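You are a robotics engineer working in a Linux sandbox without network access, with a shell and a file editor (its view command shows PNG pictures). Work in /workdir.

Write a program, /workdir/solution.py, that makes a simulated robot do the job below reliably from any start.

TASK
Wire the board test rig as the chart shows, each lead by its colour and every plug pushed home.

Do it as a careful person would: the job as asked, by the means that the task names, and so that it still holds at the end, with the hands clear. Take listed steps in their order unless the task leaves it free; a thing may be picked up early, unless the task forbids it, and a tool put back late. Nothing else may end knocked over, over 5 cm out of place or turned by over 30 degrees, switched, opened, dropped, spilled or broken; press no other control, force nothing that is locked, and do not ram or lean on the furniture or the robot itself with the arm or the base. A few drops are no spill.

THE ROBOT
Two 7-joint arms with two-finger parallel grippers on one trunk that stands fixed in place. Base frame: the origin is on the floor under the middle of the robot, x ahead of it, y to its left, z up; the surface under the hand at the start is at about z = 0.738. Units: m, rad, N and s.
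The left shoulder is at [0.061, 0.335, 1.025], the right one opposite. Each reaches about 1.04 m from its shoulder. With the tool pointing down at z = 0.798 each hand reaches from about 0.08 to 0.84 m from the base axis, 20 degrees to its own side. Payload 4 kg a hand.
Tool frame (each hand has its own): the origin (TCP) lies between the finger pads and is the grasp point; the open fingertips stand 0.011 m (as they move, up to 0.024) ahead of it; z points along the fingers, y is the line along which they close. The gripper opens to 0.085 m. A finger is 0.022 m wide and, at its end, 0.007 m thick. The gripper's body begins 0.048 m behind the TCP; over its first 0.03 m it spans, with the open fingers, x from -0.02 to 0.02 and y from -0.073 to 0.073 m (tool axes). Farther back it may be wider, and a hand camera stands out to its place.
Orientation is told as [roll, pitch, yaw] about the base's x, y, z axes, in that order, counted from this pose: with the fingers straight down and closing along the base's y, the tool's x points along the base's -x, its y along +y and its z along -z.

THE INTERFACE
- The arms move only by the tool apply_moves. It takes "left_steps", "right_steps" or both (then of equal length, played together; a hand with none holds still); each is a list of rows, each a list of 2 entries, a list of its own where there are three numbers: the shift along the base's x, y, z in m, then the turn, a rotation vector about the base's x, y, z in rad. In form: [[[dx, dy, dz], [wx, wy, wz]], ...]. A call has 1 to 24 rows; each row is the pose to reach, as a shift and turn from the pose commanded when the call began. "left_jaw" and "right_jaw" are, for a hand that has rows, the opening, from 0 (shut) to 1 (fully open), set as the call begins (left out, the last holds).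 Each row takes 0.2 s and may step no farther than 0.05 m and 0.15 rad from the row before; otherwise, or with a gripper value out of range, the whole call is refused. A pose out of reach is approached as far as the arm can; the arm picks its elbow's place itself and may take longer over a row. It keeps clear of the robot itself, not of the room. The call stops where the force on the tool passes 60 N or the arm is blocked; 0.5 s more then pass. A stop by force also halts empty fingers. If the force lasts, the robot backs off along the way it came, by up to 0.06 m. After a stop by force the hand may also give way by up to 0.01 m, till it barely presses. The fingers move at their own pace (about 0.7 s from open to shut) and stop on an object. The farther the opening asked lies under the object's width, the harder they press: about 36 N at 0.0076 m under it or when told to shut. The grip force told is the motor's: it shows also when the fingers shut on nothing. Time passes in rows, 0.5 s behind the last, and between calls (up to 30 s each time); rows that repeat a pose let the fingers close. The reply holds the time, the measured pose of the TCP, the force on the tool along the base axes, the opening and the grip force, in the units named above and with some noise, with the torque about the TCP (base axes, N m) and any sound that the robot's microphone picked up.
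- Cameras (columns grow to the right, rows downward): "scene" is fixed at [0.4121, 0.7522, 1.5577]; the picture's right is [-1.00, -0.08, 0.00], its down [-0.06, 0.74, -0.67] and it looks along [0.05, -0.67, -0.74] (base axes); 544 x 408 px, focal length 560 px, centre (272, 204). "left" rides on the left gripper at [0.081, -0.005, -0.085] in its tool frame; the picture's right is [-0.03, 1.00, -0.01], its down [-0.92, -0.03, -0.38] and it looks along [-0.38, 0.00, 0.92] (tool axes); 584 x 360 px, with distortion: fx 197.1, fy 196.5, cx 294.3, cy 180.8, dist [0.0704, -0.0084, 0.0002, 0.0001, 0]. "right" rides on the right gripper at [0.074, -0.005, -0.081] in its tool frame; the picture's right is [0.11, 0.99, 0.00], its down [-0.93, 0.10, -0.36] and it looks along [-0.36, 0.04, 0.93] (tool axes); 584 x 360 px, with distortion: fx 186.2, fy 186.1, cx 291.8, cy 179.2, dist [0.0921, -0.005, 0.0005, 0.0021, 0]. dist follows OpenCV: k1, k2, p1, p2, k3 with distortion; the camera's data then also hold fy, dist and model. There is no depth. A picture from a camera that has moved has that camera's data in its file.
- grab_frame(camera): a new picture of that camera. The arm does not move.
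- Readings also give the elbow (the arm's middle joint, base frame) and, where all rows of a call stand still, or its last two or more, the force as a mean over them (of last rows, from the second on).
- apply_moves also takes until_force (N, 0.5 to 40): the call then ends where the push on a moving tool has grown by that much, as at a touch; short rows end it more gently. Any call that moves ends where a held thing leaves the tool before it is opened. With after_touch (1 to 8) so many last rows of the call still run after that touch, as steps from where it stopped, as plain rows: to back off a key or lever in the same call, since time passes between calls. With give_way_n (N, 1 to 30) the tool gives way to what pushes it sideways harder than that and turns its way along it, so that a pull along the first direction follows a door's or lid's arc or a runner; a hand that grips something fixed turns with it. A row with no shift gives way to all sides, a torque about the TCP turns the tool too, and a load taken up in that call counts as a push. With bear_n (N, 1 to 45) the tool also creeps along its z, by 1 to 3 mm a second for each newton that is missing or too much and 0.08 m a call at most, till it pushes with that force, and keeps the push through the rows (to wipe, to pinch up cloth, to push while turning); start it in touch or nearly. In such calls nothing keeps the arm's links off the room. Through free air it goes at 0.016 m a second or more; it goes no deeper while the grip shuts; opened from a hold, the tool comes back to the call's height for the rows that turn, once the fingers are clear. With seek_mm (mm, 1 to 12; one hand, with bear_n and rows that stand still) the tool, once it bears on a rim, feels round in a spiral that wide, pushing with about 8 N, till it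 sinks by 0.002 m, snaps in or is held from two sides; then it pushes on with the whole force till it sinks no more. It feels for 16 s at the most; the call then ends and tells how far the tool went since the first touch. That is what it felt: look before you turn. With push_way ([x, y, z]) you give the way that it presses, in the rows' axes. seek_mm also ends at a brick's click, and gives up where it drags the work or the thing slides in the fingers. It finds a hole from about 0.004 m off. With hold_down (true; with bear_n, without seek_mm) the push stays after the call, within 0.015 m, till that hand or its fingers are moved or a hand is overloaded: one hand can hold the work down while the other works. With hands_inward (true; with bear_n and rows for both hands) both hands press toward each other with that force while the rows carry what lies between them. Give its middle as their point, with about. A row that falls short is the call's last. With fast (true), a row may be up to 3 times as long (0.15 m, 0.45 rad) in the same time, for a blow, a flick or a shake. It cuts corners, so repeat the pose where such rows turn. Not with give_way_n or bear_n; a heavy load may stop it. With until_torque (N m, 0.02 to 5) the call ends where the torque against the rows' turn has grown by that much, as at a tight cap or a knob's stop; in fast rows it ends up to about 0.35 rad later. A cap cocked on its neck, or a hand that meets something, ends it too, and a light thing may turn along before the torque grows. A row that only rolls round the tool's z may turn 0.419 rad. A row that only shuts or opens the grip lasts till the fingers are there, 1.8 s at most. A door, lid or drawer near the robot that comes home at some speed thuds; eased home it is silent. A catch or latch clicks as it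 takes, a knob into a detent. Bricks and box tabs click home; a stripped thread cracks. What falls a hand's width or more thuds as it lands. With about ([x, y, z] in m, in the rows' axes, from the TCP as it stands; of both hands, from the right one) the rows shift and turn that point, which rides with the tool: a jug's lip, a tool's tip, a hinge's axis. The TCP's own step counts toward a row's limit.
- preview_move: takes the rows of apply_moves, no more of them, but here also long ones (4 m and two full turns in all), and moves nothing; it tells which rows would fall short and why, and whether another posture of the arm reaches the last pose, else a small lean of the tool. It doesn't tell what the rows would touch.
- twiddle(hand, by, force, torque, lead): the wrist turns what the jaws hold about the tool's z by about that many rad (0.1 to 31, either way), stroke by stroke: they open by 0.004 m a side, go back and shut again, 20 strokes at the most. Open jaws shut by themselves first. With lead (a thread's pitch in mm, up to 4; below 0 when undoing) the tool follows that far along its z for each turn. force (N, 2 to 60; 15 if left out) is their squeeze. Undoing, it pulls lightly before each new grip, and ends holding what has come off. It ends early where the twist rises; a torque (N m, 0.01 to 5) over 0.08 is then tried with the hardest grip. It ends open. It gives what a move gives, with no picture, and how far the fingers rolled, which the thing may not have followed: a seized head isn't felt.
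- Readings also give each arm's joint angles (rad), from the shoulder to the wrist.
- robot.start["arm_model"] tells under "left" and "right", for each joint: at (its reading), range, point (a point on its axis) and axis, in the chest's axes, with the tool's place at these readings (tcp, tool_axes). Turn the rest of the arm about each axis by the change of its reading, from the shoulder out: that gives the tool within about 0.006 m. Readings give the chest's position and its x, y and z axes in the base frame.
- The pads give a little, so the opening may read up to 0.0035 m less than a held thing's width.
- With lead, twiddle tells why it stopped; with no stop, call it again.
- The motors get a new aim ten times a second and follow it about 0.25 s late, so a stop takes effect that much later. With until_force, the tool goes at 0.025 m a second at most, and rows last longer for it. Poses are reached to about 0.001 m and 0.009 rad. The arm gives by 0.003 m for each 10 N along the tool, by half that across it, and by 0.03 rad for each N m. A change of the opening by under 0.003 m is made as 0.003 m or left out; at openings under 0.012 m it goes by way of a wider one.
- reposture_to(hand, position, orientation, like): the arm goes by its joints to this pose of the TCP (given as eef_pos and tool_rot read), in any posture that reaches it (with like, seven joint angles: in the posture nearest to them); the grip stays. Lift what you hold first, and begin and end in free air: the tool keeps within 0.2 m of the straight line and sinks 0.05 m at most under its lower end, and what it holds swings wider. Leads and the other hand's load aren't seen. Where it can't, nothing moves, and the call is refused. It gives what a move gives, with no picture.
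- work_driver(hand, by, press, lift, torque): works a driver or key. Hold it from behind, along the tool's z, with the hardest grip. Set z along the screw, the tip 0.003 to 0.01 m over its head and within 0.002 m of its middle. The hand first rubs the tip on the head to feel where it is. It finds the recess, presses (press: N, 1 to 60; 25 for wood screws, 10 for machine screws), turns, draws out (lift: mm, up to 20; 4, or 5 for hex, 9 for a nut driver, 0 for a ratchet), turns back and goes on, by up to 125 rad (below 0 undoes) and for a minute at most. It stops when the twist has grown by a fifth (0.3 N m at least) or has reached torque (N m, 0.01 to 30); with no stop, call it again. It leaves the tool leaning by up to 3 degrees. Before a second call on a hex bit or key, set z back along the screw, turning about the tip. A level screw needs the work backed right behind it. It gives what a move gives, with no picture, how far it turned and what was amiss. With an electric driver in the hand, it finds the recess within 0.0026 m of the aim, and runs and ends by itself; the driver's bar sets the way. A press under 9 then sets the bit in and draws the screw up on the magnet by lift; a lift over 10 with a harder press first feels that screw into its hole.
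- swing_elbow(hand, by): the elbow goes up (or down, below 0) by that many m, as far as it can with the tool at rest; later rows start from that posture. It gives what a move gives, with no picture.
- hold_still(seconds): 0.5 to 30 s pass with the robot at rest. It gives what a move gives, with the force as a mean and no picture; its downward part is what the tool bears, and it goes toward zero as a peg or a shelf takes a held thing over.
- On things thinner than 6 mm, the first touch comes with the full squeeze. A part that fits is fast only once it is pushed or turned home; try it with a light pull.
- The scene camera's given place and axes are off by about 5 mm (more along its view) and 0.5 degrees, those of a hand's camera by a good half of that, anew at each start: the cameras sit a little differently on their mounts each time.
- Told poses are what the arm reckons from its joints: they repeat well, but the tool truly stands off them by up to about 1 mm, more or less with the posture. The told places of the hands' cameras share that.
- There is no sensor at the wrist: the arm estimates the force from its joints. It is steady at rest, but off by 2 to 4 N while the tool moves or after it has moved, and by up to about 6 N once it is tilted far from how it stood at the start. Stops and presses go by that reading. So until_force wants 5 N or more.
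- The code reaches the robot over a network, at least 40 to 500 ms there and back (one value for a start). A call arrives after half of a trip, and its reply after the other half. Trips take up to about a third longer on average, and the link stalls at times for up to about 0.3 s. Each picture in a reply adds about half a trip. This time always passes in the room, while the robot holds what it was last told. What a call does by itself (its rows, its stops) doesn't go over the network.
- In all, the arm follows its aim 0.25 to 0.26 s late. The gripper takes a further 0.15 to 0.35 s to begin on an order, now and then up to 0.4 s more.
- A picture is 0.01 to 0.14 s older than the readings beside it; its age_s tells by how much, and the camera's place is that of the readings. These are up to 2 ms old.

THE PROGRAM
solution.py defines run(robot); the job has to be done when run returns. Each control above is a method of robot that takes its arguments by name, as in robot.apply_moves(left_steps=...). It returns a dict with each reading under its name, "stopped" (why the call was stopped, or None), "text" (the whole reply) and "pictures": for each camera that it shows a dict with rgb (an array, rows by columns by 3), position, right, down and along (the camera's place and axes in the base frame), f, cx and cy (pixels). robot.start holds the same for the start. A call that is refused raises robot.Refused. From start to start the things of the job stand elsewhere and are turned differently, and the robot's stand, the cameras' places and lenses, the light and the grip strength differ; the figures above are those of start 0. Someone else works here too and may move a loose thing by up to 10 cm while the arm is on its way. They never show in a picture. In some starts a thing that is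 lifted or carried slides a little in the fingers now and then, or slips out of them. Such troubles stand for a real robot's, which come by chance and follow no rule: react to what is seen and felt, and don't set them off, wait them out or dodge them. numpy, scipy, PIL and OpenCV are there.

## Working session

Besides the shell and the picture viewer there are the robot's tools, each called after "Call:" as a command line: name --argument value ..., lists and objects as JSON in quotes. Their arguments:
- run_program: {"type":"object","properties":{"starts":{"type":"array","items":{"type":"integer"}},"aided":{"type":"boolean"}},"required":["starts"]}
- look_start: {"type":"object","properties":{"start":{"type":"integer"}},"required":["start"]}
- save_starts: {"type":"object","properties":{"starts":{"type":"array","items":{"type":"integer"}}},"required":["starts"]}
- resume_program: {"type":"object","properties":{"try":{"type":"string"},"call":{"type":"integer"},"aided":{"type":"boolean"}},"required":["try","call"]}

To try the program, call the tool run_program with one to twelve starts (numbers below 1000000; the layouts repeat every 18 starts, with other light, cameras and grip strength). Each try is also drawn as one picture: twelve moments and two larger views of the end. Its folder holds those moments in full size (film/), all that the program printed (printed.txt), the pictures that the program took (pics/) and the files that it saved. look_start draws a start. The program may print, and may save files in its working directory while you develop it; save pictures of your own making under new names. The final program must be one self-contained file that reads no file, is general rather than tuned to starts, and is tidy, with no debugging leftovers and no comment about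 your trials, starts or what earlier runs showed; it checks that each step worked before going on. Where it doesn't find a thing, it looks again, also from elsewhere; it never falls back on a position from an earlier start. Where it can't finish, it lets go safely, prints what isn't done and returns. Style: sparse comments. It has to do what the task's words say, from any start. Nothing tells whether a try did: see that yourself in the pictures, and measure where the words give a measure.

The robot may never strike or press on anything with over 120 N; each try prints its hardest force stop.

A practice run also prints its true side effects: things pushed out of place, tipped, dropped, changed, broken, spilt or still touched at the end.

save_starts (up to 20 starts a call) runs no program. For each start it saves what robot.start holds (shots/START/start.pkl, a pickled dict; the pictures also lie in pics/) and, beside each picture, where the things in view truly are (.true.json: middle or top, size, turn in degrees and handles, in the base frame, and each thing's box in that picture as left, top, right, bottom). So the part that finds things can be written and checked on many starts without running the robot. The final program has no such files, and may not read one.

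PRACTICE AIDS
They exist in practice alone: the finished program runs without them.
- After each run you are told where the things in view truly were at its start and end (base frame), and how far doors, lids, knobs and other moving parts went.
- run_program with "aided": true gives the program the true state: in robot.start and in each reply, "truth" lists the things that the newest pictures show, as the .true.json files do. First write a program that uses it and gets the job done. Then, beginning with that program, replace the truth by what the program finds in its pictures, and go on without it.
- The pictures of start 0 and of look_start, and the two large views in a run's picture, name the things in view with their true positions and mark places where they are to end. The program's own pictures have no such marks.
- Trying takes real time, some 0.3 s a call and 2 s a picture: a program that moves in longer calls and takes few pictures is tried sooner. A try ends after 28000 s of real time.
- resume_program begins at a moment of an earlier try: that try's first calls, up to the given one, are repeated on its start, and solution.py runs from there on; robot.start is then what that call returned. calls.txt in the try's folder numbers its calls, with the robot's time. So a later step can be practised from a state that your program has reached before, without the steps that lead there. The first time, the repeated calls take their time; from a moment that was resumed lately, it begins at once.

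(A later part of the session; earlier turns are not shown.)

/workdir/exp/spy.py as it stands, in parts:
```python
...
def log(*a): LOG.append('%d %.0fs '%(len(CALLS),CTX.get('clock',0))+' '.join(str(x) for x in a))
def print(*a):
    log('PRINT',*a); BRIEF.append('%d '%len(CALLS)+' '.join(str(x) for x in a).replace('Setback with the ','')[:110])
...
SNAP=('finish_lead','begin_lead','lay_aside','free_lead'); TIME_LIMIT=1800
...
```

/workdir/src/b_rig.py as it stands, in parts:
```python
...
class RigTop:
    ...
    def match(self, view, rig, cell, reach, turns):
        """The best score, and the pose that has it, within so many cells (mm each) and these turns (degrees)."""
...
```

```bash
cd /workdir && cat lg.sh; cat exp/spy.py | head -80; bash lg.sh 027 44 36 62 220
```

```text
# lg.sh run start n1 n2 [width]
awk -v a=$3 -v b=$4 '$1>=a && $1<=b' runs/$1_start$2/log.txt | sed "s/  */ /g; s/\['\([a-z_]*\)'\]/\1/; s/\[ /[/g; s/stopped in row/stop/; s/(.* hand)//" | cut -c1-${5:-170}
import pickle,time,traceback,sys
np.set_printoptions(precision=4,suppress=True,linewidth=200)
LOG=[]; VIEWS=[]; CALLS=[]; STACK=[]; CTX={}; BRIEF=[]
_print=print
def log(*a): LOG.append('%d %.0fs '%(len(CALLS),CTX.get('clock',0))+' '.join(str(x) for x in a))
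def print(*a):
    log('PRINT',*a); BRIEF.append('%d '%len(CALLS)+' '.join(str(x) for x in a).replace('Setback with the ','')[:110])
class Spy:
    def __init__(s,robot): s.r=robot; s.Refused=robot.Refused; s.start=robot.start
    def __getattr__(s,name):
        def f(**kw):
            if CTX.get('clock',0)>TIME_LIMIT: raise SystemError('time')
            r=getattr(s.r,name)(**kw); CALLS.append((name,kw,{k:v for k,v in r.items() if k not in('pictures','text')},STACK[-1:]))
            if 'clock' in r:
                CTX['clock']=r['clock']; h='left' if 'left_steps' in kw or kw.get('hand')=='left' else 'right'
                F=np.array(r[h+'_wrist_force'])
                extra=[l[:150] for l in r['text'].split('\n') if not l.startswith(('left_','right_','left joints','right joints','chest','clock','hardest','stops so'))]
                if extra or np.linalg.norm(F)>7 or kw.get(h+'_jaw')==0 or 'bear_n' in kw: log(' ',STACK[-1:],h,np.array(r[h+'_eef_pos']),'F',F,'w',r[h+'_width'],{k:v for k,v in kw.items() if k in('seek_mm','bear_n')} or '',*extra)
            elif 'heard' in r['text']: log('  frame:',r['text'])
            return r
        return f
def brief(a):
    if isinstance(a,Plug): return '%s/%s%.0f %s hd%.0f s%.2f'%(a.colour,a.kind.name,a.kind.width*1000,a.centre.round(4),np.degrees(heading(a.axis)),a.score)
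    if isinstance(a,np.ndarray) and a.size<7: return a.round(4)
    if isinstance(a,float): return round(a,4)
    return a if isinstance(a,(str,bool)) else ''
def traced(owner,name):
    f=getattr(owner,name)
    def g(s,*a,**k):
        log(' '*len(STACK)+name,*map(brief,a)); STACK.append(name); CTX[owner.__name__]=s
        try: return f(s,*a,**k)
        finally:
            if name in SNAP: STACK.append('after_'+name); CTX['Body'].look('scene'); STACK.pop()
            STACK.pop()
    setattr(owner,name,g)
SNAP=('finish_lead','begin_lead','lay_aside','free_lead'); TIME_LIMIT=1800
for o,names in ((Job,'begin_lead finish_lead take take_cord lay_aside clear_hands check_rig look_around'),(Hands,'pick lay_out hand_over insert push_home put_down unplug free_lead pull leave_plug')):
    for n in names.split():
        if hasattr(o,n): traced(o,n)
_look=Body.look
def look(s,camera):
    CTX['Body']=s; v=_look(s,camera); d=dict(v.__dict__); d['rgb']=cv2.imencode('.png',v.rgb)[1]
    hold=CTX['Hands'].hold if 'Hands' in CTX else None
    VIEWS.append(dict(d,n=len(CALLS),camera=camera,tag=(STACK or ['survey'])[-1],hold=hold and (hold.hand,tuple(hold.kind),*hold[2:]),poses={h:s.pose(h) for h in HANDS},colour=getattr(CTX.get('Job'),'colour',None),filled=dict(s.room.filled) if s.room else {},rig=s.room and (*s.room.rig.centre,s.room.rig.yaw))); return v
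Body.look=look
_grip=Body.grip
def grip(s,hand,opening):
    if STACK[-1:]==['hand_over'] and opening==0: STACK.append('hov_at'); s.look(hand); STACK.pop()
    _grip(s,hand,opening)
Body.grip=grip
_fr=Room.follow_rig
def fr(s,view):
    old=s.rig; r=_fr(s,view)
    log('  rig',r and ((r.centre-old.centre)[:2]*1000).round(1),r and round(np.degrees(r.yaw-old.yaw),1),'MOVED'*(s.rig is not old),{n:round(float(s.rig_top.bareness(view,r or old,n)),2) for n in SOCKETS} if STACK[-1]=='check_rig' else '')
    return r
Room.follow_rig=fr
_run=run
def run(robot):
    t=time.time()
    try: _run(Spy(robot))
    except Exception: log(traceback.format_exc()); BRIEF.append(traceback.format_exc().strip().split("\n")[-1])
    room=CTX['Body'].room
    pickle.dump(dict(views=VIEWS,calls=CALLS,mounts=CTX['Body'].mounts,room=[(*f.centre,f.yaw) for f in (room.rig,room.bench,room.chart)]),open('spy.pkl','wb'))
    open('log.txt','w').write('\n'.join(LOG)+'\n')
    _print('\n'.join(BRIEF[-1:]),'\n%d setbacks, %.0f s sim, %.0f s real'%(len(BRIEF),CTX['clock'],time.time()-t))
37 78s pick left grey/barrel10 [0.6277 0.1339 0.7381] hd110 s0.91 0.024 
40 83s pick left [0.6228 0.1482 0.7575] F [-0.2 0.1 1.8] w 0.0097 
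40 83s pull [0.6224 0.1484 0.7875 5.0617 0. 0. ] [0.6587 0.1209 0.8061 4.5523 0.7 0. ] [0.6928 0.3323 0.9864 4.5523 0.7 0. ] [0.5838 0.1905 1.1648 4.7124 -0.8 0. ]
41 88s pull left [0.661 0.1326 0.817 ] F [-1.5 -1.3 -1.8] w 0.0097 stop 11 : the force on the tool changed by as much as was asked; the commanded pose now lies on the row's line, as far along as t
41 88s free_lead [0.6224 0.1484 0.7575 5.0617 0. 0. ]
44 96s rig [2.2 -0.9] 0.5 
47 102s free_lead right [0.672 0.019 0.7766] F [1.1 -1.3 1.8] w 0.0839 
48 104s free_lead right [0.6653 0.022 0.7776] F [2.3 5.4 -12.5] w 0.0839 
48 104s pull [0.6224 0.1484 0.7975 5.0617 0. 0. ] [0.6557 0.3377 0.9614 5.0617 0.4 0. ]
49 108s pull left [0.626 0.1663 0.8122] F [-0.5 1.3 0.4] w 0.0097 stop 2 : the force on the tool changed by as much as was asked; the commanded pose now lies on the row's line, as far along as th
50 110s free_lead right [0.665 0.022 0.7771] F [-11.4 -9.8 24.4] w 0.0839 
59 123s PRINT Setback with the grey lead: the lead is caught.
59 123s clear_hands
```

```bash
cd /workdir && cat cl.py; python3 cl.py 027_start44 40 52
```

```text
# cl.py run n1 n2 : calls
from dev import *
room,V,d=load(sys.argv[1])
for i in range(int(sys.argv[2])-1,int(sys.argv[3])):
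    n,kw,r,st=d['calls'][i]
    if 'clock' in r:
        h='left' if 'left_steps' in kw or kw.get('hand')=='left' else 'right'
        print(i+1,*st,n[:3],h[0],len(kw.get(h+'_steps',[])),np.round(r[h+'_eef_pos'],3).tolist(),np.round(r[h+'_tool_rot'],2).tolist(),r[h+'_wrist_force'],r[h+'_width'],r.get('heard') or '')
40 pick app l 1 [0.623, 0.148, 0.758] [-0.0, 0.0, -1.22] [-0.2, 0.1, 1.8] 0.0097 
41 pull app l 15 [0.661, 0.133, 0.817] [0.0, 0.7, -1.73] [-1.5, -1.3, -1.8] 0.0097 
42 free_lead app l 12 [0.623, 0.15, 0.759] [0.0, 0.01, -1.22] [2.5, -0.8, 2.9] 0.0097 
43 free_lead app r 14 [0.67, 0.02, 0.846] [-0.01, -0.45, 1.42] [-2.2, -1.7, 3.8] 0.0846 
45 free_lead app r 3 [0.671, 0.02, 0.806] [-0.0, -0.45, 1.43] [-1.8, -0.8, 2.7] 0.0846 
46 free_lead app r 1 [0.672, 0.02, 0.777] [-0.0, -0.45, 1.42] [0.1, -1.3, 4.2] 0.085 
47 free_lead app r 1 [0.672, 0.019, 0.777] [0.0, -0.45, 1.41] [1.1, -1.3, 1.8] 0.0839 
48 free_lead app r 8 [0.665, 0.022, 0.778] [0.01, -0.44, 1.43] [2.3, 5.4, -12.5] 0.0839 
49 pull app l 7 [0.626, 0.166, 0.812] [0.0, 0.04, -1.22] [-0.5, 1.3, 0.4] 0.0097 
50 free_lead app r 7 [0.665, 0.022, 0.777] [0.01, -0.45, 1.43] [-11.4, -9.8, 24.4] 0.0839 
51 free_lead app r 1 [0.665, 0.022, 0.777] [0.01, -0.45, 1.43] [-1.5, -4.0, 1.2] 0.085 
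52 free_lead app r 4 [0.664, 0.022, 0.809] [0.01, -0.44, 1.43] [-1.6, -1.9, 1.4] 0.085 
```

```bash
cd /workdir && for s in 36 43 44 45 47 52 53; do echo == $s; grep -E "\['(pull|free_lead)'\]" runs/027_start$s/log.txt | sed "s/  */ /g; s/\['\([a-z_]*\)'\]/\1/; s/\[ /[/g; s/stopped in row/stop/; s/(.* hand).*//" | grep -E "stop|free_lead" | head -14 | cut -c1-110; done
```

```text
== 36
304 770s pull left [0.4521 0.3585 0.8931] F [1.3 1.1 0.9] w 0.0096 stop 9 
310 784s free_lead right [0.6105 0.147 0.7807] F [1.8 2. -0.4] w 0.0842 
311 787s free_lead right [0.6095 0.1468 0.7827] F [8.7 8.3 -17.9] w 0.0842 
312 793s pull left [0.4739 0.399 0.8673] F [2.2 0.7 -0.7] w 0.0096 stop 4 
313 796s free_lead right [0.6087 0.146 0.7846] F [-9.7 -9.1 20.7] w 0.0842 
339 858s pull left [0.5019 0.3966 0.9244] F [-0.2 0.8 -1.6] w 0.0099 stop 12 
345 872s free_lead right [0.6086 0.1472 0.7813] F [4.1 0.1 0.9] w 0.0842 
346 875s free_lead right [0.6075 0.1474 0.7822] F [8.6 7.6 -15.1] w 0.0842 
348 889s free_lead right [0.6055 0.1459 0.787 ] F [-12.3 -9.8 3.1] w 0.0842 
== 43
73 154s pull left [0.5879 0.4272 0.8021] F [0.5 -4. -1.6] w 0.0095 stop 2 
79 165s free_lead right [0.552 0.2816 0.7934] F [5. -0.8 0.7] w 0.0841 
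80 167s free_lead right [0.5509 0.2813 0.794 ] F [9.9 10.1 -12.1] w 0.0841 
81 171s pull left [0.5919 0.4456 0.8298] F [2.3 -1.7 1.1] w 0.0095 stop 2 
82 173s free_lead right [0.5491 0.2816 0.7941] F [-7.2 -10.1 20.6] w 0.0841 
172 415s pull left [0.6 0.4167 0.8564] F [0.8 -2.7 -1.5] w 0.0095 stop 8 
178 427s free_lead right [0.5495 0.2824 0.7936] F [0.5 -0.4 2.4] w 0.0841 
179 430s free_lead right [0.5491 0.2819 0.7948] F [10. 10.3 -11.2] w 0.0841 
181 443s free_lead right [0.5482 0.2803 0.7977] F [-3.3 -6.8 2. ] w 0.0841 
243 592s pull left [0.3637 0.4696 0.9065] F [3.7 -0.9 2.1] w 0.0101 stop 9 
248 602s free_lead right [0.5491 0.2857 0.8036] F [-1.1 2.1 10.2] w 0.0851 
249 604s free_lead right [0.5494 0.2855 0.8026] F [0. 0.8 8.6] w 0.0844 
250 606s free_lead right [0.5486 0.2856 0.8039] F [5.8 11.3 -13.3] w 0.0841 
251 612s pull left [0.3768 0.5149 0.8604] F [1. -1.3 -0.2] w 0.0101 stop 3 
== 44
41 88s pull left [0.661 0.1326 0.817 ] F [-1.5 -1.3 -1.8] w 0.0097 stop 11 
47 102s free_lead right [0.672 0.019 0.7766] F [1.1 -1.3 1.8] w 0.0839 
48 104s free_lead right [0.6653 0.022 0.7776] F [2.3 5.4 -12.5] w 0.0839 
49 108s pull left [0.626 0.1663 0.8122] F [-0.5 1.3 0.4] w 0.0097 stop 2 
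50 110s free_lead right [0.665 0.022 0.7771] F [-11.4 -9.8 24.4] w 0.0839 
466 1157s pull left [0.6675 0.1506 0.8285] F [-1.2 -1.6 -1.6] w 0.0101 stop 11 
471 1168s free_lead right [0.6637 0.0231 0.7947] F [-1.5 -1.9 3.3] w 0.085 stop 1 
474 1173s free_lead right [0.6645 0.0213 0.7752] F [0.4 -0.8 2.9] w 0.0839 
475 1175s free_lead right [0.6573 0.0238 0.7772] F [3. 8.3 -14.7] w 0.0839 
476 1178s pull left [0.6241 0.1668 0.8033] F [-0.5 2.4 1. ] w 0.0101 stop 2 
477 1180s free_lead right [0.6566 0.0244 0.7753] F [-14.4 -7.5 23.1] w 0.0839 
628 1547s pull left [0.6621 0.1508 0.8206] F [-2.6 -0.7 -0.9] w 0.0101 stop 11 
634 1560s free_lead right [0.6569 0.0276 0.7768] F [1. -2.4 0.5] w 0.0839 
635 1562s free_lead right [0.6512 0.0299 0.7785] F [3.8 5.8 -17.9] w 0.0839 
== 45
256 651s pull left [0.7174 0.1449 0.8364] F [-0.2 -4.2 -2.2] w 0.0096 stop 9 
262 665s free_lead right [0.6484 0.0229 0.7793] F [-1.5 -1.4 -0.6] w 0.0844 
263 668s free_lead right [0.6476 0.0232 0.7813] F [9.5 5.8 -21.4] w 0.084 
265 682s free_lead right [0.6438 0.0231 0.785 ] F [-9.6 -5.8 1.9] w 0.084 
== 47
171 439s pull left [0.4956 0.3649 0.8456] F [-0.6 -3. -0.6] w 0.0097 stop 9 
177 451s free_lead right [0.5655 0.1705 0.7761] F [4.3 -1.4 2. ] w 0.084 
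178 453s free_lead right [0.5647 0.17 0.7779] F [9.4 7.9 -16.6] w 0.084 
179 456s pull left [0.4735 0.4059 0.801 ] F [-0.4 -1.7 -0.9] w 0.0097 stop 2 
180 458s free_lead right [0.5633 0.1706 0.7772] F [-5.2 -8. 20.7] w 0.084 
388 956s pull left [0.5625 0.3595 0.8652] F [-0.3 -1.7 0.1] w 0.0097 stop 8 
394 967s free_lead right [0.5633 0.1708 0.7757] F [8.4 -0.2 0.4] w 0.084 
395 969s free_lead right [0.5631 0.1704 0.7774] F [12.6 10.2 -18.6] w 0.084 
396 973s pull left [0.5522 0.4038 0.8293] F [-0.3 -4.1 -0.2] w 0.0097 stop 3 
397 975s free_lead right [0.5598 0.1714 0.7769] F [-4.5 -6. 19.9] w 0.084 
424 1030s pull left [0.5064 0.3283 0.8516] F [0.2 -3.7 -1.9] w 0.0101 stop 4 
430 1043s free_lead right [0.5598 0.1727 0.7776] F [0.5 -0.1 0. ] w 0.084 
431 1045s free_lead right [0.559 0.1725 0.7798] F [10.2 8.4 -17.4] w 0.084 
432 1049s pull left [0.5161 0.3582 0.8247] F [-0.2 -2.6 -0.3] w 0.0101 stop 3 
== 52
43 109s pull right [0.7487 -0.1083 0.8262] F [0.2 -0.8 1.8] w 0.0 stop 2 
62 159s pull left [0.5835 0.3513 0.8321] F [0.7 -0.4 1.5] w 0.0101 stop 9 
68 174s free_lead right [0.5955 0.2104 0.7887] F [-0.3 -1.5 1.1] w 0.0839 
69 176s free_lead right [0.5919 0.2097 0.7898] F [10.2 3.6 -8.6] w 0.0839 
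70 182s pull left [0.5698 0.4304 0.8637] F [0.3 1.3 -1. ] w 0.0097 stop 4 
71 184s free_lead right [0.5914 0.2088 0.7925] F [-7. -9.8 19.1] w 0.0839 
99 255s pull left [0.6235 0.3991 0.9072] F [0.6 1.2 1.8] w 0.0097 stop 10 
105 269s free_lead right [0.5905 0.2107 0.788 ] F [4.7 -0.2 0.6] w 0.0839 
106 271s free_lead right [0.59 0.2101 0.7895] F [16. 8.9 -8.3] w 0.0839 
107 278s pull left [0.5914 0.4406 0.875 ] F [1. -2.1 -2.6] w 0.0097 stop 4 
108 280s free_lead right [0.5913 0.209 0.7916] F [-5.9 -7.9 18.9] w 0.0839 
281 704s pull left [0.5893 0.3748 0.9302] F [-0.6 1.1 -2.5] w 0.0101 stop 5 
282 708s free_lead left [0.6391 0.3876 0.7752] F [-2.7 2.6 6.5] w 0.0097 
287 719s free_lead right [0.5901 0.2119 0.7876] F [5.2 -2. 1.9] w 0.0839 
== 53
353 844s pull left [0.4398 0.3645 0.7748] F [0.3 -0.3 -0.7] w 0.0095 stop 1 
359 856s free_lead right [0.4881 0.2614 0.7767] F [-0.6 -0.5 2. ] w 0.084 
360 859s free_lead right [0.4878 0.2613 0.7777] F [10.7 13. -14.2] w 0.084 
508 1187s pull left [0.403 0.357 0.7798] F [-0.6 -2.9 0. ] w 0.0095 stop 2 
509 1189s free_lead left [0.403 0.3632 0.7605] F [0.7 1.5 7.1] w 0.0095 
514 1199s free_lead right [0.4884 0.2621 0.777 ] F [2.1 0.2 2.8] w 0.084 
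515 1201s free_lead right [0.4843 0.2625 0.7782] F [4.9 10.9 -16.9] w 0.084 
516 1204s pull left [0.4022 0.3617 0.7856] F [1. -1.1 -0.4] w 0.0095 stop 1 
517 1206s free_lead right [0.4833 0.2623 0.7773] F [-7.1 -9.7 23.8] w 0.084 
561 1286s pull left [0.4009 0.3659 0.7789] F [2.3 -2.4 -0.7] w 0.01 stop 1 
567 1297s free_lead right [0.4829 0.2623 0.7763] F [2.9 0.8 4.4] w 0.084 
568 1300s free_lead right [0.4786 0.2632 0.7773] F [7.5 11.1 -16.9] w 0.084 
569 1302s pull left [0.3989 0.3729 0.7987] F [-0.9 -0.7 -0.3] w 0.0095 stop 2 
570 1304s free_lead right [0.4763 0.2639 0.7748] F [-4.6 -9.2 21.7] w 0.084 
```

```bash
cd /workdir && cat > ph.py <<'EOF'
# ph.py RUNGLOB [all]: push_home outcomes
import sys,glob,re,pickle,numpy as np
tot=ok1=0
for d in sorted(glob.glob('runs/'+sys.argv[1])):
    try: L=open(d+'/log.txt').read().split('\n')
    except: continue
    groups=[]
    for l in L:
        m=re.match(r'(\d+) \S+\s+insert (.*?) \[',l)
        if m: groups.append([d[-2:]+'/'+m.group(1)+' '+m.group(2)]); continue
        m=re.match(r'(\d+) \S+\s+push_home \[(.*?)\]',l)
        if m: home=np.array(m.group(2).split(),float); groups[-1].append('\n    %s p%.2f:'%(m.group(1),home[4])); continue
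        m=re.match(r"(\d+) \S+\s+\['push_home'\] (\w+) \[(.*?)\] F \[(.*?)\] w (\S+) (\{.*?\})(.*)",l)
        if m:
            p=(np.array(m.group(3).split(),float)-home[:3])*1000; F=np.array(m.group(4).split(),float); k=eval(m.group(6))
            c,s=np.cos(home[3]),np.sin(home[3]); p[:2]=[c*p[0]+s*p[1],-s*p[0]+c*p[1]]
            groups[-1].append('%s%d(%.1f %.1f %.1f F%.0f w%.1f%s)'%('S' if 'seek_mm' in k else 'B',k['bear_n'],*p,F[2],float(m.group(5))*1000,' SNAP' if 'snap' in m.group(7) else ''))
    for g in groups:
        s=' '.join(g); tot+=1; good=s.count('\n')==1 and 'SNAP' in s; ok1+=good
        if not good or len(sys.argv)>2: print(s)
print(ok1,'of',tot,'at first go')
EOF
python3 ph.py '027*'
```

```text
36/169 VOLTMETER + 
    172 p0.00: B8(-0.2 1.3 16.9 F8 w9.9) S10(-0.0 -0.2 6.3 F2 w9.9) B28(-0.8 -0.2 4.7 F26 w9.9) 
    181 p0.00: B8(0.4 -0.2 11.6 F7 w9.9) B34(-0.5 0.1 4.5 F26 w9.9) 
    188 p0.00: B8(1.1 -0.5 12.1 F5 w9.6) B45(0.3 -0.2 -0.8 F22 w9.6 SNAP)
36/214 TEST + 
    217 p0.00: B8(0.7 -0.0 15.4 F2 w9.9) B28(0.3 0.0 4.5 F20 w9.9) 
    223 p0.00: B8(0.8 -0.3 8.9 F4 w9.9) B34(0.8 -0.1 -0.4 F26 w9.9 SNAP)
36/275 BAT + 
    278 p0.00: B8(-0.2 0.3 15.7 F3 w9.6) B28(0.1 -0.2 3.6 F15 w9.9) 
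    284 p0.00: B8(0.1 -0.2 10.2 F7 w9.9) B34(-0.0 -0.5 -1.3 F24 w9.9 SNAP)
36/413 BAT - 
    416 p0.00: B8(-0.2 -0.5 17.7 F8 w9.9) S10(5.4 -0.7 11.6 F-0 w9.9) B28(1.8 -0.3 1.7 F18 w9.9)
36/473 REGULATOR + 
    476 p0.00: B8(1.0 -0.2 12.3 F2 w9.9) B28(0.4 -0.7 7.7 F24 w9.6) 
    482 p0.00: B8(0.5 -0.6 10.6 F7 w9.6) B34(1.4 -0.5 -1.5 F19 w9.6 SNAP)
36/522 VOLTMETER - 
    525 p0.00: B8(0.8 -0.2 12.6 F4 w9.9) B28(0.6 -0.2 2.8 F18 w9.9) 
    531 p0.00: B8(0.2 -0.0 11.2 F6 w9.9) B34(0.5 -0.1 -0.5 F21 w9.9 SNAP)
43/479 VOLTMETER + 
    482 p0.22: B8(0.2 0.5 15.7 F2 w10.1) B28(1.0 0.2 3.0 F19 w10.1) 
    488 p0.22: B8(0.5 0.2 12.2 F3 w10.1) B34(0.5 -0.1 -1.0 F22 w9.5 SNAP)
44/86 VOLTMETER + 
    89 p0.22: B8(-0.4 0.1 16.5 F8 w9.7) S10(2.2 2.4 4.2 F2 w9.7) B28(0.3 1.9 3.7 F24 w9.7) 
    98 p0.22: B8(0.9 0.1 18.8 F2 w9.7) S10(5.2 3.3 3.8 F3 w9.7) B34(2.0 3.1 3.2 F27 w9.7) 
    106 p0.22: B8(0.5 0.2 16.2 F1 w9.7) S10(7.4 1.2 7.8 F0 w9.7) B45(0.4 1.6 7.1 F27 w9.7)
44/148 AMMETER IN 
    151 p0.00: B8(0.1 -0.3 16.7 F4 w9.7) S10(0.3 -0.3 3.9 F5 w9.7) B28(0.3 -0.1 2.8 F27 w9.7) 
    159 p0.00: B8(-0.3 -0.6 14.9 F9 w9.7) S10(2.2 0.8 4.0 F4 w9.7) B34(0.2 0.7 1.7 F30 w9.7) 
    168 p0.00: B8(-0.0 0.7 14.3 F7 w9.7) S10(2.4 -1.0 4.9 F4 w9.7) B45(0.2 -0.8 -0.9 F33 w9.7)
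44/240 TEST - 
    243 p0.00: B8(-0.5 -0.0 11.5 F3 w10.1) B28(-0.9 0.5 2.3 F21 w10.1) 
    249 p0.00: B8(0.4 0.4 9.7 F8 w10.1) B34(-0.7 0.3 -3.1 F20 w10.1 SNAP)
44/277 AMMETER OUT 
    280 p0.00: B8(0.5 0.4 18.0 F6 w9.7) S10(5.6 -0.8 11.3 F3 w9.7) B28(3.1 -0.3 4.6 F24 w9.7) 
    289 p0.00: B8(-0.8 0.6 17.7 F7 w9.7) S10(4.8 -0.6 8.2 F3 w9.7) B34(2.3 -0.2 0.0 F22 w10.1 SNAP)
44/316 BAT + 
    319 p0.00: B8(0.0 0.3 15.2 F-0 w10.1) B28(-0.2 0.8 2.3 F15 w10.1) 
    325 p0.00: B8(-0.4 -0.0 10.8 F3 w10.1) B34(-0.6 0.6 -1.2 F21 w10.1 SNAP)
44/413 AMMETER IN 
    416 p0.44: B8(-0.1 -0.0 16.3 F3 w10.1) S10(3.1 3.3 6.3 F1 w10.1) B28(0.9 2.8 6.9 F19 w10.1) 
    424 p0.44: B8(1.7 -0.5 16.1 F6 w10.1) S10(-0.5 3.7 8.6 F4 w10.1) B34(-0.8 3.4 8.1 F27 w10.1) 
    433 p0.44: B8(0.9 -0.7 14.6 F8 w10.1) S10(-1.2 3.1 7.4 F1 w10.1) B45(-0.7 3.0 6.8 F28 w10.1)
44/579 AMMETER IN 
    582 p0.44: B8(0.1 0.0 15.6 F2 w10.1) B28(-1.4 1.0 4.3 F16 w10.1) 
    588 p0.44: B8(0.7 0.9 12.9 F2 w10.1) B34(-0.9 1.6 2.8 F17 w10.1) 
    594 p0.44: B8(-0.0 0.3 14.9 F6 w9.7) S10(4.7 1.6 8.7 F3 w9.7) B45(-0.8 1.5 2.4 F18 w9.7)
45/311 DC IN 
    316 p0.00: B8(0.3 0.1 8.0 F8 w10.0) B28(0.0 0.1 7.9 F27 w10.0) 
    323 p0.00: B8(-1.1 0.8 6.8 F6 w10.0) B34(-0.5 0.3 -4.3 F13 w10.0 SNAP)
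45/350 AMMETER IN 
    353 p0.00: B8(0.2 -0.3 17.1 F8 w10.0) S10(-1.4 0.1 6.0 F1 w10.0) B28(-0.4 -0.0 5.5 F26 w10.0) 
    362 p0.00: B8(-0.9 0.1 11.6 F6 w10.0) B34(0.2 -0.3 2.6 F27 w10.0) 
    369 p0.00: B8(-0.1 -0.0 9.6 F3 w10.0) B45(0.8 0.1 -1.8 F27 w9.6)
45/502 TEST - 
    505 p0.00: B8(0.4 -0.3 10.8 F6 w10.0) B28(-0.3 -0.1 3.8 F24 w10.0) 
    512 p0.00: B8(0.2 -0.1 11.3 F6 w10.0) B34(-0.3 -0.2 3.0 F27 w10.0) 
    519 p0.00: B8(0.4 -0.1 9.7 F7 w10.0) B45(-1.0 -0.3 -0.4 F29 w10.0)
45/675 AMMETER IN 
    678 p0.00: B8(-1.5 0.5 15.8 F8 w9.6) S10(-7.1 0.0 10.0 F1 w9.6) B28(-3.0 0.3 3.1 F19 w10.0) 
    687 p0.00: B8(0.7 0.7 15.2 F7 w9.6) S10(-5.7 -0.3 8.6 F-1 w9.6) B34(-2.9 -0.0 2.0 F22 w9.6) 
    696 p0.00: B8(0.0 0.1 14.3 F9 w9.6) S10(-3.9 1.1 7.8 F-0 w9.6) B45(-2.2 0.9 0.7 F22 w9.6)
47/55 JIG USB 
    58 p0.00: B8(0.1 0.5 5.7 F6 w12.0) S10(2.9 0.3 3.2 F8 w12.0) B28(2.8 0.1 1.0 F25 w12.0) 
    67 p0.00: B8(1.1 0.4 4.2 F8 w12.0) S10(3.6 -1.1 2.9 F1 w12.0) B34(3.8 -0.8 0.1 F31 w12.0) 
    76 p0.00: B8(0.6 0.2 3.4 F9 w12.0) B45(4.8 0.0 -1.5 F33 w12.0)
47/117 JIG USB 
    120 p0.00: B8(-0.1 0.4 6.6 F7 w12.0) S10(1.4 0.3 4.4 F6 w12.0) B28(1.5 0.5 1.8 F24 w12.0) 
    130 p0.00: B8(1.6 -2.6 5.9 F8 w12.0) S10(4.4 0.9 3.0 F8 w12.0) B34(4.2 0.5 1.3 F30 w12.0) 
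    140 p0.00: B8(-1.1 -2.9 3.8 F8 w12.0) S10(5.5 0.8 1.7 F9 w12.0) B45(5.0 0.5 0.2 F40 w12.0)
47/216 FLASHER USB 
    219 p0.00: B8(-0.3 0.2 7.4 F2 w8.8) B28(-0.3 0.2 0.5 F19 w8.8)
47/275 JIG USB 
    278 p0.00: B8(-0.6 0.6 12.1 F9 w6.7) S10(-3.0 0.9 9.4 F8 w7.1) B28(-3.3 1.3 8.2 F26 w7.1) 
    287 p0.00: B8(0.3 2.5 9.0 F8 w7.1) S10(9.6 1.0 4.3 F-0 w7.1) B34(5.9 1.5 5.3 F30 w7.1) 
    296 p0.00: B8(0.1 0.0 7.0 F9 w6.7) S10(7.4 0.7 3.2 F-1 w6.7) B45(8.1 0.7 2.0 F36 w6.7)
47/364 JIG USB 
    367 p0.00: B8(-0.2 -0.2 7.3 F7 w12.0) S10(-4.6 -1.7 5.0 F11 w12.0) B28(-4.5 -1.1 3.3 F23 w12.0)
47/484 DC OUT 
    487 p0.00: B8(-1.1 -0.6 7.1 F6 w10.1) B28(-1.7 -0.4 0.4 F21 w10.1)
47/588 BAT + 
    591 p0.00: B8(-0.2 0.2 15.4 F2 w10.1) B28(0.7 0.1 3.4 F20 w10.1) 
    597 p0.00: B8(0.4 0.0 10.8 F6 w10.1) B34(0.8 -0.2 -1.3 F20 w10.1 SNAP)
47/652 BAT - 
    655 p0.00: B8(-0.1 -0.0 15.7 F6 w10.1) B28(-0.9 -0.0 15.0 F27 w10.1) 
    662 p0.00: B8(0.9 -0.4 10.8 F3 w10.1) B34(1.0 -0.3 -2.6 F18 w10.1 SNAP)
47/689 VOLTMETER + 
    692 p0.00: B8(-0.0 0.0 13.7 F2 w10.1) B28(0.3 0.1 2.4 F21 w10.1) 
    698 p0.00: B8(0.7 -0.2 11.0 F5 w10.1) B34(0.6 -0.1 -2.0 F22 w10.1 SNAP)
47/724 TEST + 
    727 p0.00: B8(-0.9 0.2 15.4 F4 w10.1) B28(-0.8 0.6 14.9 F28 w10.1) 
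    733 p0.00: B8(0.2 0.2 10.9 F5 w10.1) B34(0.7 -0.0 -1.9 F22 w10.1 SNAP)
50/58 DC OUT 
    61 p0.44: B8(-0.5 -0.3 10.3 F4 w9.6) S10(-4.3 -1.1 4.5 F9 w10.0) B28(-4.6 -0.8 3.6 F22 w10.0) 
    70 p0.44: B8(2.5 3.0 7.9 F7 w10.0) S10(-1.5 4.6 -1.2 F2 w9.6) B34(-0.8 3.2 -10.4 F15 w9.6) 
    79 p0.44: B8(-0.4 -0.7 3.7 F2 w9.6) B45(-1.6 -1.0 -10.3 F10 w9.6)
50/370 VOLTMETER + 
    375 p0.00: B8(-0.5 0.4 18.7 F9 w10.0) S10(-0.1 0.6 18.2 F7 w10.0) B28(0.3 -0.2 17.3 F28 w10.0) 
    384 p0.00: B8(-0.1 0.9 14.6 F9 w10.0) S10(-5.9 -0.1 0.1 F2 w10.0) B34(-2.0 -2.5 -1.5 F29 w10.0) 
    393 p0.00: B8(-0.9 -1.1 3.6 F2 w10.0) B45(-1.7 -3.1 -1.9 F31 w10.0)
50/457 VOLTMETER + 
    460 p0.00: B8(1.3 -0.3 11.6 F5 w10.0) B28(0.5 -0.2 3.8 F24 w10.0) 
    466 p0.00: B8(-0.1 -0.2 16.7 F8 w10.0) S10(2.3 -1.3 5.4 F-1 w10.0) B34(0.5 -1.1 2.6 F27 w10.0) 
    475 p0.00: B8(1.1 0.1 9.4 F7 w10.0) B45(0.4 0.1 -3.0 F20 w10.0 SNAP)
50/502 TEST + 
    505 p0.00: B8(0.5 -0.6 16.3 F3 w9.6) S10(-0.0 -1.7 4.5 F2 w9.6) B28(-0.9 -1.9 2.6 F26 w9.6) 
    513 p0.00: B8(-0.1 -1.0 13.6 F4 w9.6) B34(-0.5 -1.6 2.4 F22 w9.6) 
    519 p0.00: B8(0.3 0.9 15.4 F7 w9.6) S10(-1.7 -2.7 4.6 F3 w10.0) B45(-2.2 -2.5 -1.4 F28 w10.0)
50/551 VOLTMETER + 
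    556 p0.00: B8(-0.1 -0.5 17.3 F9 w10.0) S10(-0.0 -0.7 16.8 F7 w10.0) B28(-0.7 -1.1 15.9 F27 w10.0) 
    565 p0.00: B8(0.4 0.3 15.8 F8 w9.6) S10(5.8 4.9 15.3 F8 w9.6) B34(2.8 4.9 12.2 F28 w9.6) 
    575 p0.00: B8(0.7 -0.0 11.9 F10 w9.6) B45(0.6 0.0 4.5 F28 w9.6)
50/645 DC IN 
    648 p0.22: B8(-0.7 0.4 7.9 F6 w10.0) B28(-2.4 0.1 3.0 F21 w10.0) 
    654 p0.22: B8(2.0 0.0 10.4 F2 w10.0) S10(-4.9 0.6 2.7 F9 w9.6) B34(-2.5 0.3 -0.6 F25 w9.6) 
    663 p0.22: B8(3.5 1.5 9.6 F4 w10.0) S10(10.0 1.8 0.3 F10 w9.6) B45(-2.2 -0.3 -10.2 F23 w9.6)
52/204 VOLTMETER + 
    207 p0.00: B8(0.2 -0.3 15.5 F8 w10.1) B28(0.4 -0.3 3.7 F18 w10.1) 
    214 p0.00: B8(0.6 -0.5 11.3 F4 w10.1) B34(-0.0 0.1 3.1 F24 w10.1) 
    220 p0.00: B8(-0.2 0.3 16.1 F7 w9.7) S10(2.8 -0.4 6.9 F2 w9.7) B45(0.3 -0.3 -0.5 F21 w9.7 SNAP)
52/251 TEST + 
    254 p0.00: B8(0.3 0.1 17.1 F8 w9.7) S10(1.1 0.3 7.1 F0 w9.7) B28(0.0 0.6 6.1 F25 w9.7) 
    263 p0.00: B8(1.4 0.3 11.9 F6 w10.1) B34(1.2 0.5 0.0 F22 w10.1 SNAP)
52/637 AMMETER IN 
    640 p0.00: B8(-0.3 -0.3 18.3 F5 w9.7) S10(-2.6 0.7 8.3 F2 w9.7) B28(-1.8 0.5 6.7 F24 w9.7) 
    648 p0.00: B8(0.8 -0.5 16.0 F4 w10.1) S10(0.8 0.4 7.2 F3 w10.1) B34(-1.4 0.4 4.9 F28 w10.1) 
    656 p0.00: B8(1.8 -1.0 19.5 F2 w10.1) S10(0.0 0.1 6.0 F15 w9.7) B45(-0.4 0.4 0.1 F32 w9.7 SNAP)
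53/242 VOLTMETER - 
    245 p0.00: B8(-0.2 0.3 15.4 F6 w9.5) B28(3.2 0.6 14.3 F25 w10.0) 
    251 p0.00: B8(-0.2 -0.3 14.3 F9 w9.5) S10(3.9 -1.9 13.1 F6 w10.0) B34(5.5 -3.1 10.3 F29 w9.5) 
    261 p0.00: B8(0.5 0.3 13.5 F2 w9.5) B45(7.6 0.4 4.7 F27 w10.0)
53/396 REGULATOR - 
    399 p0.00: B8(-0.0 0.1 15.5 F1 w9.5) B28(-0.0 0.0 5.3 F22 w9.5) 
    405 p0.00: B8(0.1 0.0 13.3 F5 w9.5) B34(0.3 0.1 0.5 F20 w9.5 SNAP)
53/659 AMMETER OUT 
    664 p0.00: B8(0.6 -0.2 14.9 F1 w10.0) B28(-0.5 0.5 0.8 F16 w10.0) 
    670 p0.00: B8(0.6 -0.0 11.1 F5 w10.0) B34(0.1 0.1 -1.0 F22 w10.0 SNAP)
66 of 106 at first go
```

```bash
cd /workdir && sed -i "s/p\[:2\]=\[c\*p\[0\]+s\*p\[1\],-s\*p\[0\]+c\*p\[1\]\]/p[:2]=[c*p[0]+s*p[1],-s*p[0]+c*p[1]]; F[:2]=[c*F[0]+s*F[1],-s*F[0]+c*F[1]]/; s/F%.0f w%.1f%s)'/F%.0f,%.0f,%.0f%s)'/; s/\*p,F\[2\],float(m.group(5))\*1000,/*p,*F,/" ph.py && python3 ph.py '027*44' all; python3 ph.py '027*45' all
```

```text
44/86 VOLTMETER + 
    89 p0.22: B8(-0.4 0.1 16.5 F4,-0,8) S10(2.2 2.4 4.2 F-1,-1,2) B28(0.3 1.9 3.7 F11,-0,24) 
    98 p0.22: B8(0.9 0.1 18.8 F1,-1,2) S10(5.2 3.3 3.8 F2,-2,3) B34(2.0 3.1 3.2 F13,1,27) 
    106 p0.22: B8(0.5 0.2 16.2 F0,-0,1) S10(7.4 1.2 7.8 F0,-1,0) B45(0.4 1.6 7.1 F12,0,27)
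44/148 AMMETER IN 
    151 p0.00: B8(0.1 -0.3 16.7 F1,-1,4) S10(0.3 -0.3 3.9 F1,0,5) B28(0.3 -0.1 2.8 F8,-2,27) 
    159 p0.00: B8(-0.3 -0.6 14.9 F4,-1,9) S10(2.2 0.8 4.0 F-0,0,4) B34(0.2 0.7 1.7 F8,-1,30) 
    168 p0.00: B8(-0.0 0.7 14.3 F0,-1,7) S10(2.4 -1.0 4.9 F0,-1,4) B45(0.2 -0.8 -0.9 F8,-1,33)
44/211 VOLTMETER - 
    214 p0.00: B8(0.3 0.5 12.4 F-2,1,1) B28(0.1 0.7 -0.5 F2,-4,16 SNAP)
44/240 TEST - 
    243 p0.00: B8(-0.5 -0.0 11.5 F-2,1,3) B28(-0.9 0.5 2.3 F4,-3,21) 
    249 p0.00: B8(0.4 0.4 9.7 F1,-4,8) B34(-0.7 0.3 -3.1 F5,-5,20 SNAP)
44/277 AMMETER OUT 
    280 p0.00: B8(0.5 0.4 18.0 F-1,-2,6) S10(5.6 -0.8 11.3 F-1,-0,3) B28(3.1 -0.3 4.6 F5,-7,24) 
    289 p0.00: B8(-0.8 0.6 17.7 F-0,-1,7) S10(4.8 -0.6 8.2 F-1,-1,3) B34(2.3 -0.2 0.0 F3,-5,22 SNAP)
44/316 BAT + 
    319 p0.00: B8(0.0 0.3 15.2 F-2,-2,-0) B28(-0.2 0.8 2.3 F1,-5,15) 
    325 p0.00: B8(-0.4 -0.0 10.8 F-0,-1,3) B34(-0.6 0.6 -1.2 F3,-7,21 SNAP)
44/352 VOLTMETER + 
    355 p0.00: B8(0.8 0.0 17.0 F1,-0,3) S10(1.7 -0.3 -0.3 F-1,-1,1 SNAP) B28(1.2 -0.1 -2.0 F3,-5,25)
44/382 TEST + 
    385 p0.00: B8(0.1 0.4 12.8 F1,1,1) B28(0.1 -0.0 -0.1 F3,-5,16 SNAP)
44/413 AMMETER IN 
    416 p0.44: B8(-0.1 -0.0 16.3 F2,-1,3) S10(3.1 3.3 6.3 F-1,-1,1) B28(0.9 2.8 6.9 F8,-3,19) 
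    424 p0.44: B8(1.7 -0.5 16.1 F2,-1,6) S10(-0.5 3.7 8.6 F-0,-1,4) B34(-0.8 3.4 8.1 F10,-5,27) 
    433 p0.44: B8(0.9 -0.7 14.6 F3,-3,8) S10(-1.2 3.1 7.4 F-2,-0,1) B45(-0.7 3.0 6.8 F10,-5,28)
44/516 FLASHER USB 
    519 p0.00: B8(0.0 -0.1 7.4 F1,-2,1) B28(0.1 0.6 -6.0 F6,-3,17 SNAP)
44/542 JIG USB 
    545 p0.00: B8(0.6 -0.4 5.6 F1,2,6) S10(3.4 -1.6 2.0 F8,13,14) B28(2.5 -1.3 -1.7 F3,5,22 SNAP)
44/579 AMMETER IN 
    582 p0.44: B8(0.1 0.0 15.6 F2,-1,2) B28(-1.4 1.0 4.3 F4,-1,16) 
    588 p0.44: B8(0.7 0.9 12.9 F-0,-1,2) B34(-0.9 1.6 2.8 F4,-2,17) 
    594 p0.44: B8(-0.0 0.3 14.9 F1,-2,6) S10(4.7 1.6 8.7 F-1,-0,3) B45(-0.8 1.5 2.4 F7,-3,18)
5 of 12 at first go
45/53 JIG USB 
    56 p0.00: B8(0.7 0.1 5.1 F3,1,7) B28(-0.3 0.2 -0.6 F3,0,19 SNAP)
45/83 FLASHER USB 
    86 p0.00: B8(-0.1 -0.1 8.7 F1,-0,6) S10(-3.0 -0.8 4.5 F1,0,7) B28(-3.0 -0.6 -0.7 F4,-0,21 SNAP)
45/281 DC OUT 
    284 p0.00: B8(0.0 -0.6 9.0 F-1,1,8) S10(-1.0 2.5 5.8 F0,-0,1) B28(-0.9 2.1 0.0 F-2,4,18 SNAP)
45/311 DC IN 
    316 p0.00: B8(0.3 0.1 8.0 F-1,-2,8) B28(0.0 0.1 7.9 F-3,-6,27) 
    323 p0.00: B8(-1.1 0.8 6.8 F1,0,6) B34(-0.5 0.3 -4.3 F0,0,13 SNAP)
45/350 AMMETER IN 
    353 p0.00: B8(0.2 -0.3 17.1 F-2,-0,8) S10(-1.4 0.1 6.0 F-0,0,1) B28(-0.4 -0.0 5.5 F-7,1,26) 
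    362 p0.00: B8(-0.9 0.1 11.6 F-0,0,6) B34(0.2 -0.3 2.6 F-6,1,27) 
    369 p0.00: B8(-0.1 -0.0 9.6 F-1,-1,3) B45(0.8 0.1 -1.8 F-4,1,27)
45/410 TEST + 
    413 p0.00: B8(0.0 0.2 9.8 F1,-1,2) B28(0.2 -0.1 -1.6 F5,1,22 SNAP)
45/433 TEST + 
    436 p0.00: B8(-1.4 -0.3 7.0 F-1,-0,1) B28(-1.6 -0.3 -0.9 F6,2,23 SNAP)
45/470 VOLTMETER + 
    473 p0.00: B8(0.2 -0.0 16.6 F-0,0,10) S10(-2.0 0.8 5.1 F-2,-2,-0) B28(-1.6 0.5 -0.6 F-2,2,22 SNAP)
45/502 TEST - 
    505 p0.00: B8(0.4 -0.3 10.8 F2,-0,6) B28(-0.3 -0.1 3.8 F7,1,24) 
    512 p0.00: B8(0.2 -0.1 11.3 F2,2,6) B34(-0.3 -0.2 3.0 F8,1,27) 
    519 p0.00: B8(0.4 -0.1 9.7 F4,-1,7) B45(-1.0 -0.3 -0.4 F7,0,29)
45/558 VOLTMETER - 
    561 p0.00: B8(0.0 0.6 12.0 F1,0,4) B28(0.3 0.5 0.7 F1,-0,16 SNAP)
45/587 TEST - 
    590 p0.00: B8(0.0 0.1 11.6 F1,-3,6) B28(0.3 0.5 -0.2 F1,-4,17 SNAP)
45/618 AMMETER OUT 
    621 p0.00: B8(0.1 0.6 10.0 F-2,1,3) B28(-0.1 0.4 0.1 F2,-3,23 SNAP)
45/646 BAT + 
    649 p0.00: B8(0.0 0.6 9.6 F-2,1,3) B28(-0.2 0.5 -1.0 F2,-5,21 SNAP)
45/675 AMMETER IN 
    678 p0.00: B8(-1.5 0.5 15.8 F1,-2,8) S10(-7.1 0.0 10.0 F-0,-1,1) B28(-3.0 0.3 3.1 F-1,-5,19) 
    687 p0.00: B8(0.7 0.7 15.2 F-0,-3,7) S10(-5.7 -0.3 8.6 F-0,1,-1) B34(-2.9 -0.0 2.0 F-2,-6,22) 
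    696 p0.00: B8(0.0 0.1 14.3 F1,-3,9) S10(-3.9 1.1 7.8 F-1,-0,-0) B45(-2.2 0.9 0.7 F-2,-7,22)
10 of 14 at first go
```

```bash
cd /workdir && python3 ph.py '026*' all | tr -d '\n' | sed 's/ *\([t0-9][0-9]\/[0-9]* \)/\n\1/g' | sed 's/  */ /g' | cut -c1-150 | awk 'NR%2==0' | head -40
```

```text
t0/91 DC OUT 94 p0.00: S28(0.4 0.0 -1.6 F1,-0,0 SNAP)
t0/184 JIG USB 188 p0.00: S28(3.7 -0.0 4.1 F-4,4,7) B45(6.3 -0.2 0.5 F-2,4,34) S45(7.8 0.9 1.1 F-5,-7,8)
t0/288 TEST - 291 p0.00: S28(-0.6 0.2 0.2 F-1,-2,2 SNAP)
t0/343 TEST + 346 p0.00: S28(0.5 -0.1 -0.5 F-2,1,0 SNAP)
t0/403 BAT + 406 p0.00: S28(0.6 -0.1 -0.4 F-2,-2,2 SNAP)
t0/529 BAT - 532 p0.00: S28(0.1 -0.0 0.1 F-1,-1,0 SNAP)
11/186 TEST - 189 p0.00: S28(-0.1 0.0 -0.5 F-1,-0,0 SNAP)
11/282 TEST + 285 p0.00: S28(0.8 0.4 5.3 F-0,0,8) B45(0.9 0.3 -5.5 F2,-4,29 SNAP)
11/340 BAT - 343 p0.00: S28(2.0 -1.7 2.5 F-1,1,-0 SNAP)
11/427 REGULATOR + 430 p0.00: S28(-0.1 0.5 -0.5 F2,2,-1 SNAP)
11/514 FLASHER USB 517 p0.00: S28(-0.4 -0.6 0.9 F-1,0,-2 SNAP)
16/163 TEST - 166 p0.00: S28(0.2 0.2 0.3 F0,1,1 SNAP)
16/217 TEST + 220 p0.00: S28(-0.8 0.2 -0.7 F-0,0,2 SNAP)
16/347 REGULATOR + 350 p0.00: S28(-0.0 -0.8 0.1 F-0,1,1 SNAP)
16/434 AMMETER IN 437 p0.00: S28(-3.8 0.5 -0.7 F1,0,1 SNAP)
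16/539 BAT - 542 p0.00: S28(-0.3 0.6 -0.5 F-0,0,2 SNAP)
t2/53 FLASHER USB 56 p0.00: S28(-0.1 0.1 3.5 F-2,1,7) B45(-0.9 0.2 -3.0 F6,-1,36 SNAP)
t2/142 DC OUT 145 p0.22: S28(0.8 -0.2 -2.1 F-3,0,-1 SNAP)
t2/197 VOLTMETER + 200 p0.00: S28(-0.4 0.2 0.0 F0,-0,-0 SNAP)
t2/251 VOLTMETER - 254 p0.00: S28(0.5 0.4 -0.3 F0,-1,0 SNAP)
t2/305 AMMETER IN 308 p0.00: S28(-0.5 -0.9 -0.5 F-2,3,-0 SNAP)
t2/366 REGULATOR + 369 p0.00: S28(-1.1 0.7 -2.1 F-1,-1,1 SNAP)
t2/419 BAT + 422 p0.00: S28(0.6 0.7 -1.0 F-0,-1,-0 SNAP)
t2/476 BAT - 479 p0.00: S28(0.1 0.1 -0.9 F-1,-1,-0 SNAP)
t3/79 DC IN 82 p0.22: S28(-0.8 0.4 0.9 F-0,-2,-1 SNAP)
t3/152 VOLTMETER + 155 p0.00: S28(0.1 -0.3 -0.1 F-1,1,2 SNAP)
t3/211 VOLTMETER - 214 p0.00: S28(0.5 0.1 -0.4 F-0,1,1 SNAP)
t3/264 REGULATOR - 267 p0.00: S28(-1.4 0.0 0.9 F-1,1,1 SNAP)
t3/475 REGULATOR + 478 p0.00: S28(-0.7 -0.5 1.6 F0,-1,1 SNAP)
t3/529 JIG USB 532 p0.00: S28(-1.1 -0.6 3.3 F2,4,7) B45(-1.4 -0.1 -1.0 F4,-4,30 SNAP)
t3/598 AMMETER OUT 601 p0.00: S28(-1.3 0.4 -0.3 F-1,1,1 SNAP)
t9/91 JIG USB 94 p0.00: S28(-0.4 0.0 -0.6 F-0,-1,4 SNAP)
t9/211 AMMETER OUT 214 p0.00: S28(-0.2 1.3 0.6 F0,2,-0 SNAP)
t9/299 AMMETER IN 302 p0.00: S28(-0.1 0.5 3.8 F0,1,2) B45(-1.2 0.8 -3.0 F1,-5,30) S45(-0.4 0.8 -3.2 F-8,-3,7)
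t9/437 TEST + 440 p0.00: S28(-0.8 0.0 -0.8 F-1,0,3 SNAP)
t9/492 TEST - 495 p0.00: S28(0.7 -0.2 0.3 F-1,-1,2 SNAP)
t9/546 REGULATOR + 549 p0.00: S28(0.3 0.0 -1.1 F-0,1,3 SNAP)
t9/600 BAT - 605 p0.00: S28(-0.9 -1.4 19.8 F-1,-4,8) B45(-5.8 -1.4 12.9 F-5,-7,33)70 of 75 at first go
```

```bash
cd /workdir && cat mv.py le.py | head -60; for s in 43:296:309 45:416:427 47:224:234 50:238:248; do IFS=: read a b c <<< $s; bash lg.sh 027 $a $b $c 130; done
```

```text
# mv.py run cols scale start:n[,n..] ... : pictures taken at or just before call n
from dev import *
ims=[]
for a in sys.argv[4:]:
    s,ns=a.split(':'); room,V,d=load(sys.argv[1]+'_start'+s)
    for n in ns.split(','):
        if n[0]=='s': v=min([v for v in V if v.camera=='scene'],key=lambda v:abs(v.n-int(n[1:])))
        else: v=[v for v in V if v.n<=int(n) and v.camera!='scene'][-1]
        im=pic(v,float(sys.argv[3])); cv2.putText(im,s,(3,28),0,0.5,(0,255,255)); ims.append(im)
grid(ims,int(sys.argv[2]))
# le.py runglob: top views of loose ends (first finish_lead look of each lead); + = expected place
from dev import *
ims=[]
for r in sorted(glob.glob('runs/'+sys.argv[1]+'/spy.pkl')):
    room,V,d=load(r[5:-8]); last=None
    for u,v in zip(V,V[1:]):
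        if v.tag=='finish_lead' and v.camera!='scene' and u.tag in('after_begin_lead','after_finish_lead'):
            c=v.tool[0]+v.tool[1]@((v.pos-v.tool[0])@v.tool[1]+0.22*rot_y(-0.12)@UP); c[2]=room.rig.table+0.005
            G=plane_grid(c,0.12,0.12,0.0011,room.rig.yaw); im=top(v.sample(G)[0]); cv2.drawMarker(im,(109,109),(255,0,255),0,8)
            cv2.putText(im,'%s:%d %s'%(r[14:-8],v.n,v.colour),(2,12),0,.42,(0,255,255)); ims.append(im)
grid(ims[int(sys.argv[2]):int(sys.argv[3])] if len(sys.argv)>2 else ims,7)
299 727s finish_lead
304 736s take 
304 736s look_around
308 741s take 
308 741s unplug VOLTMETER -
416 1065s push_home left [0.4159 -0.0618 0.8187] F [0.4 0.4 10.3] w 0.0096 
416 1065s leave_plug
420 1072s finish_lead
422 1078s take 
422 1078s look_around
426 1086s take 
426 1086s unplug TEST +
226 570s finish_lead
229 577s take 
229 577s look_around
233 586s take 
233 586s unplug FLASHER USB
241 632s finish_lead
243 638s take 
243 638s look_around
247 646s take 
247 646s unplug VOLTMETER -
```

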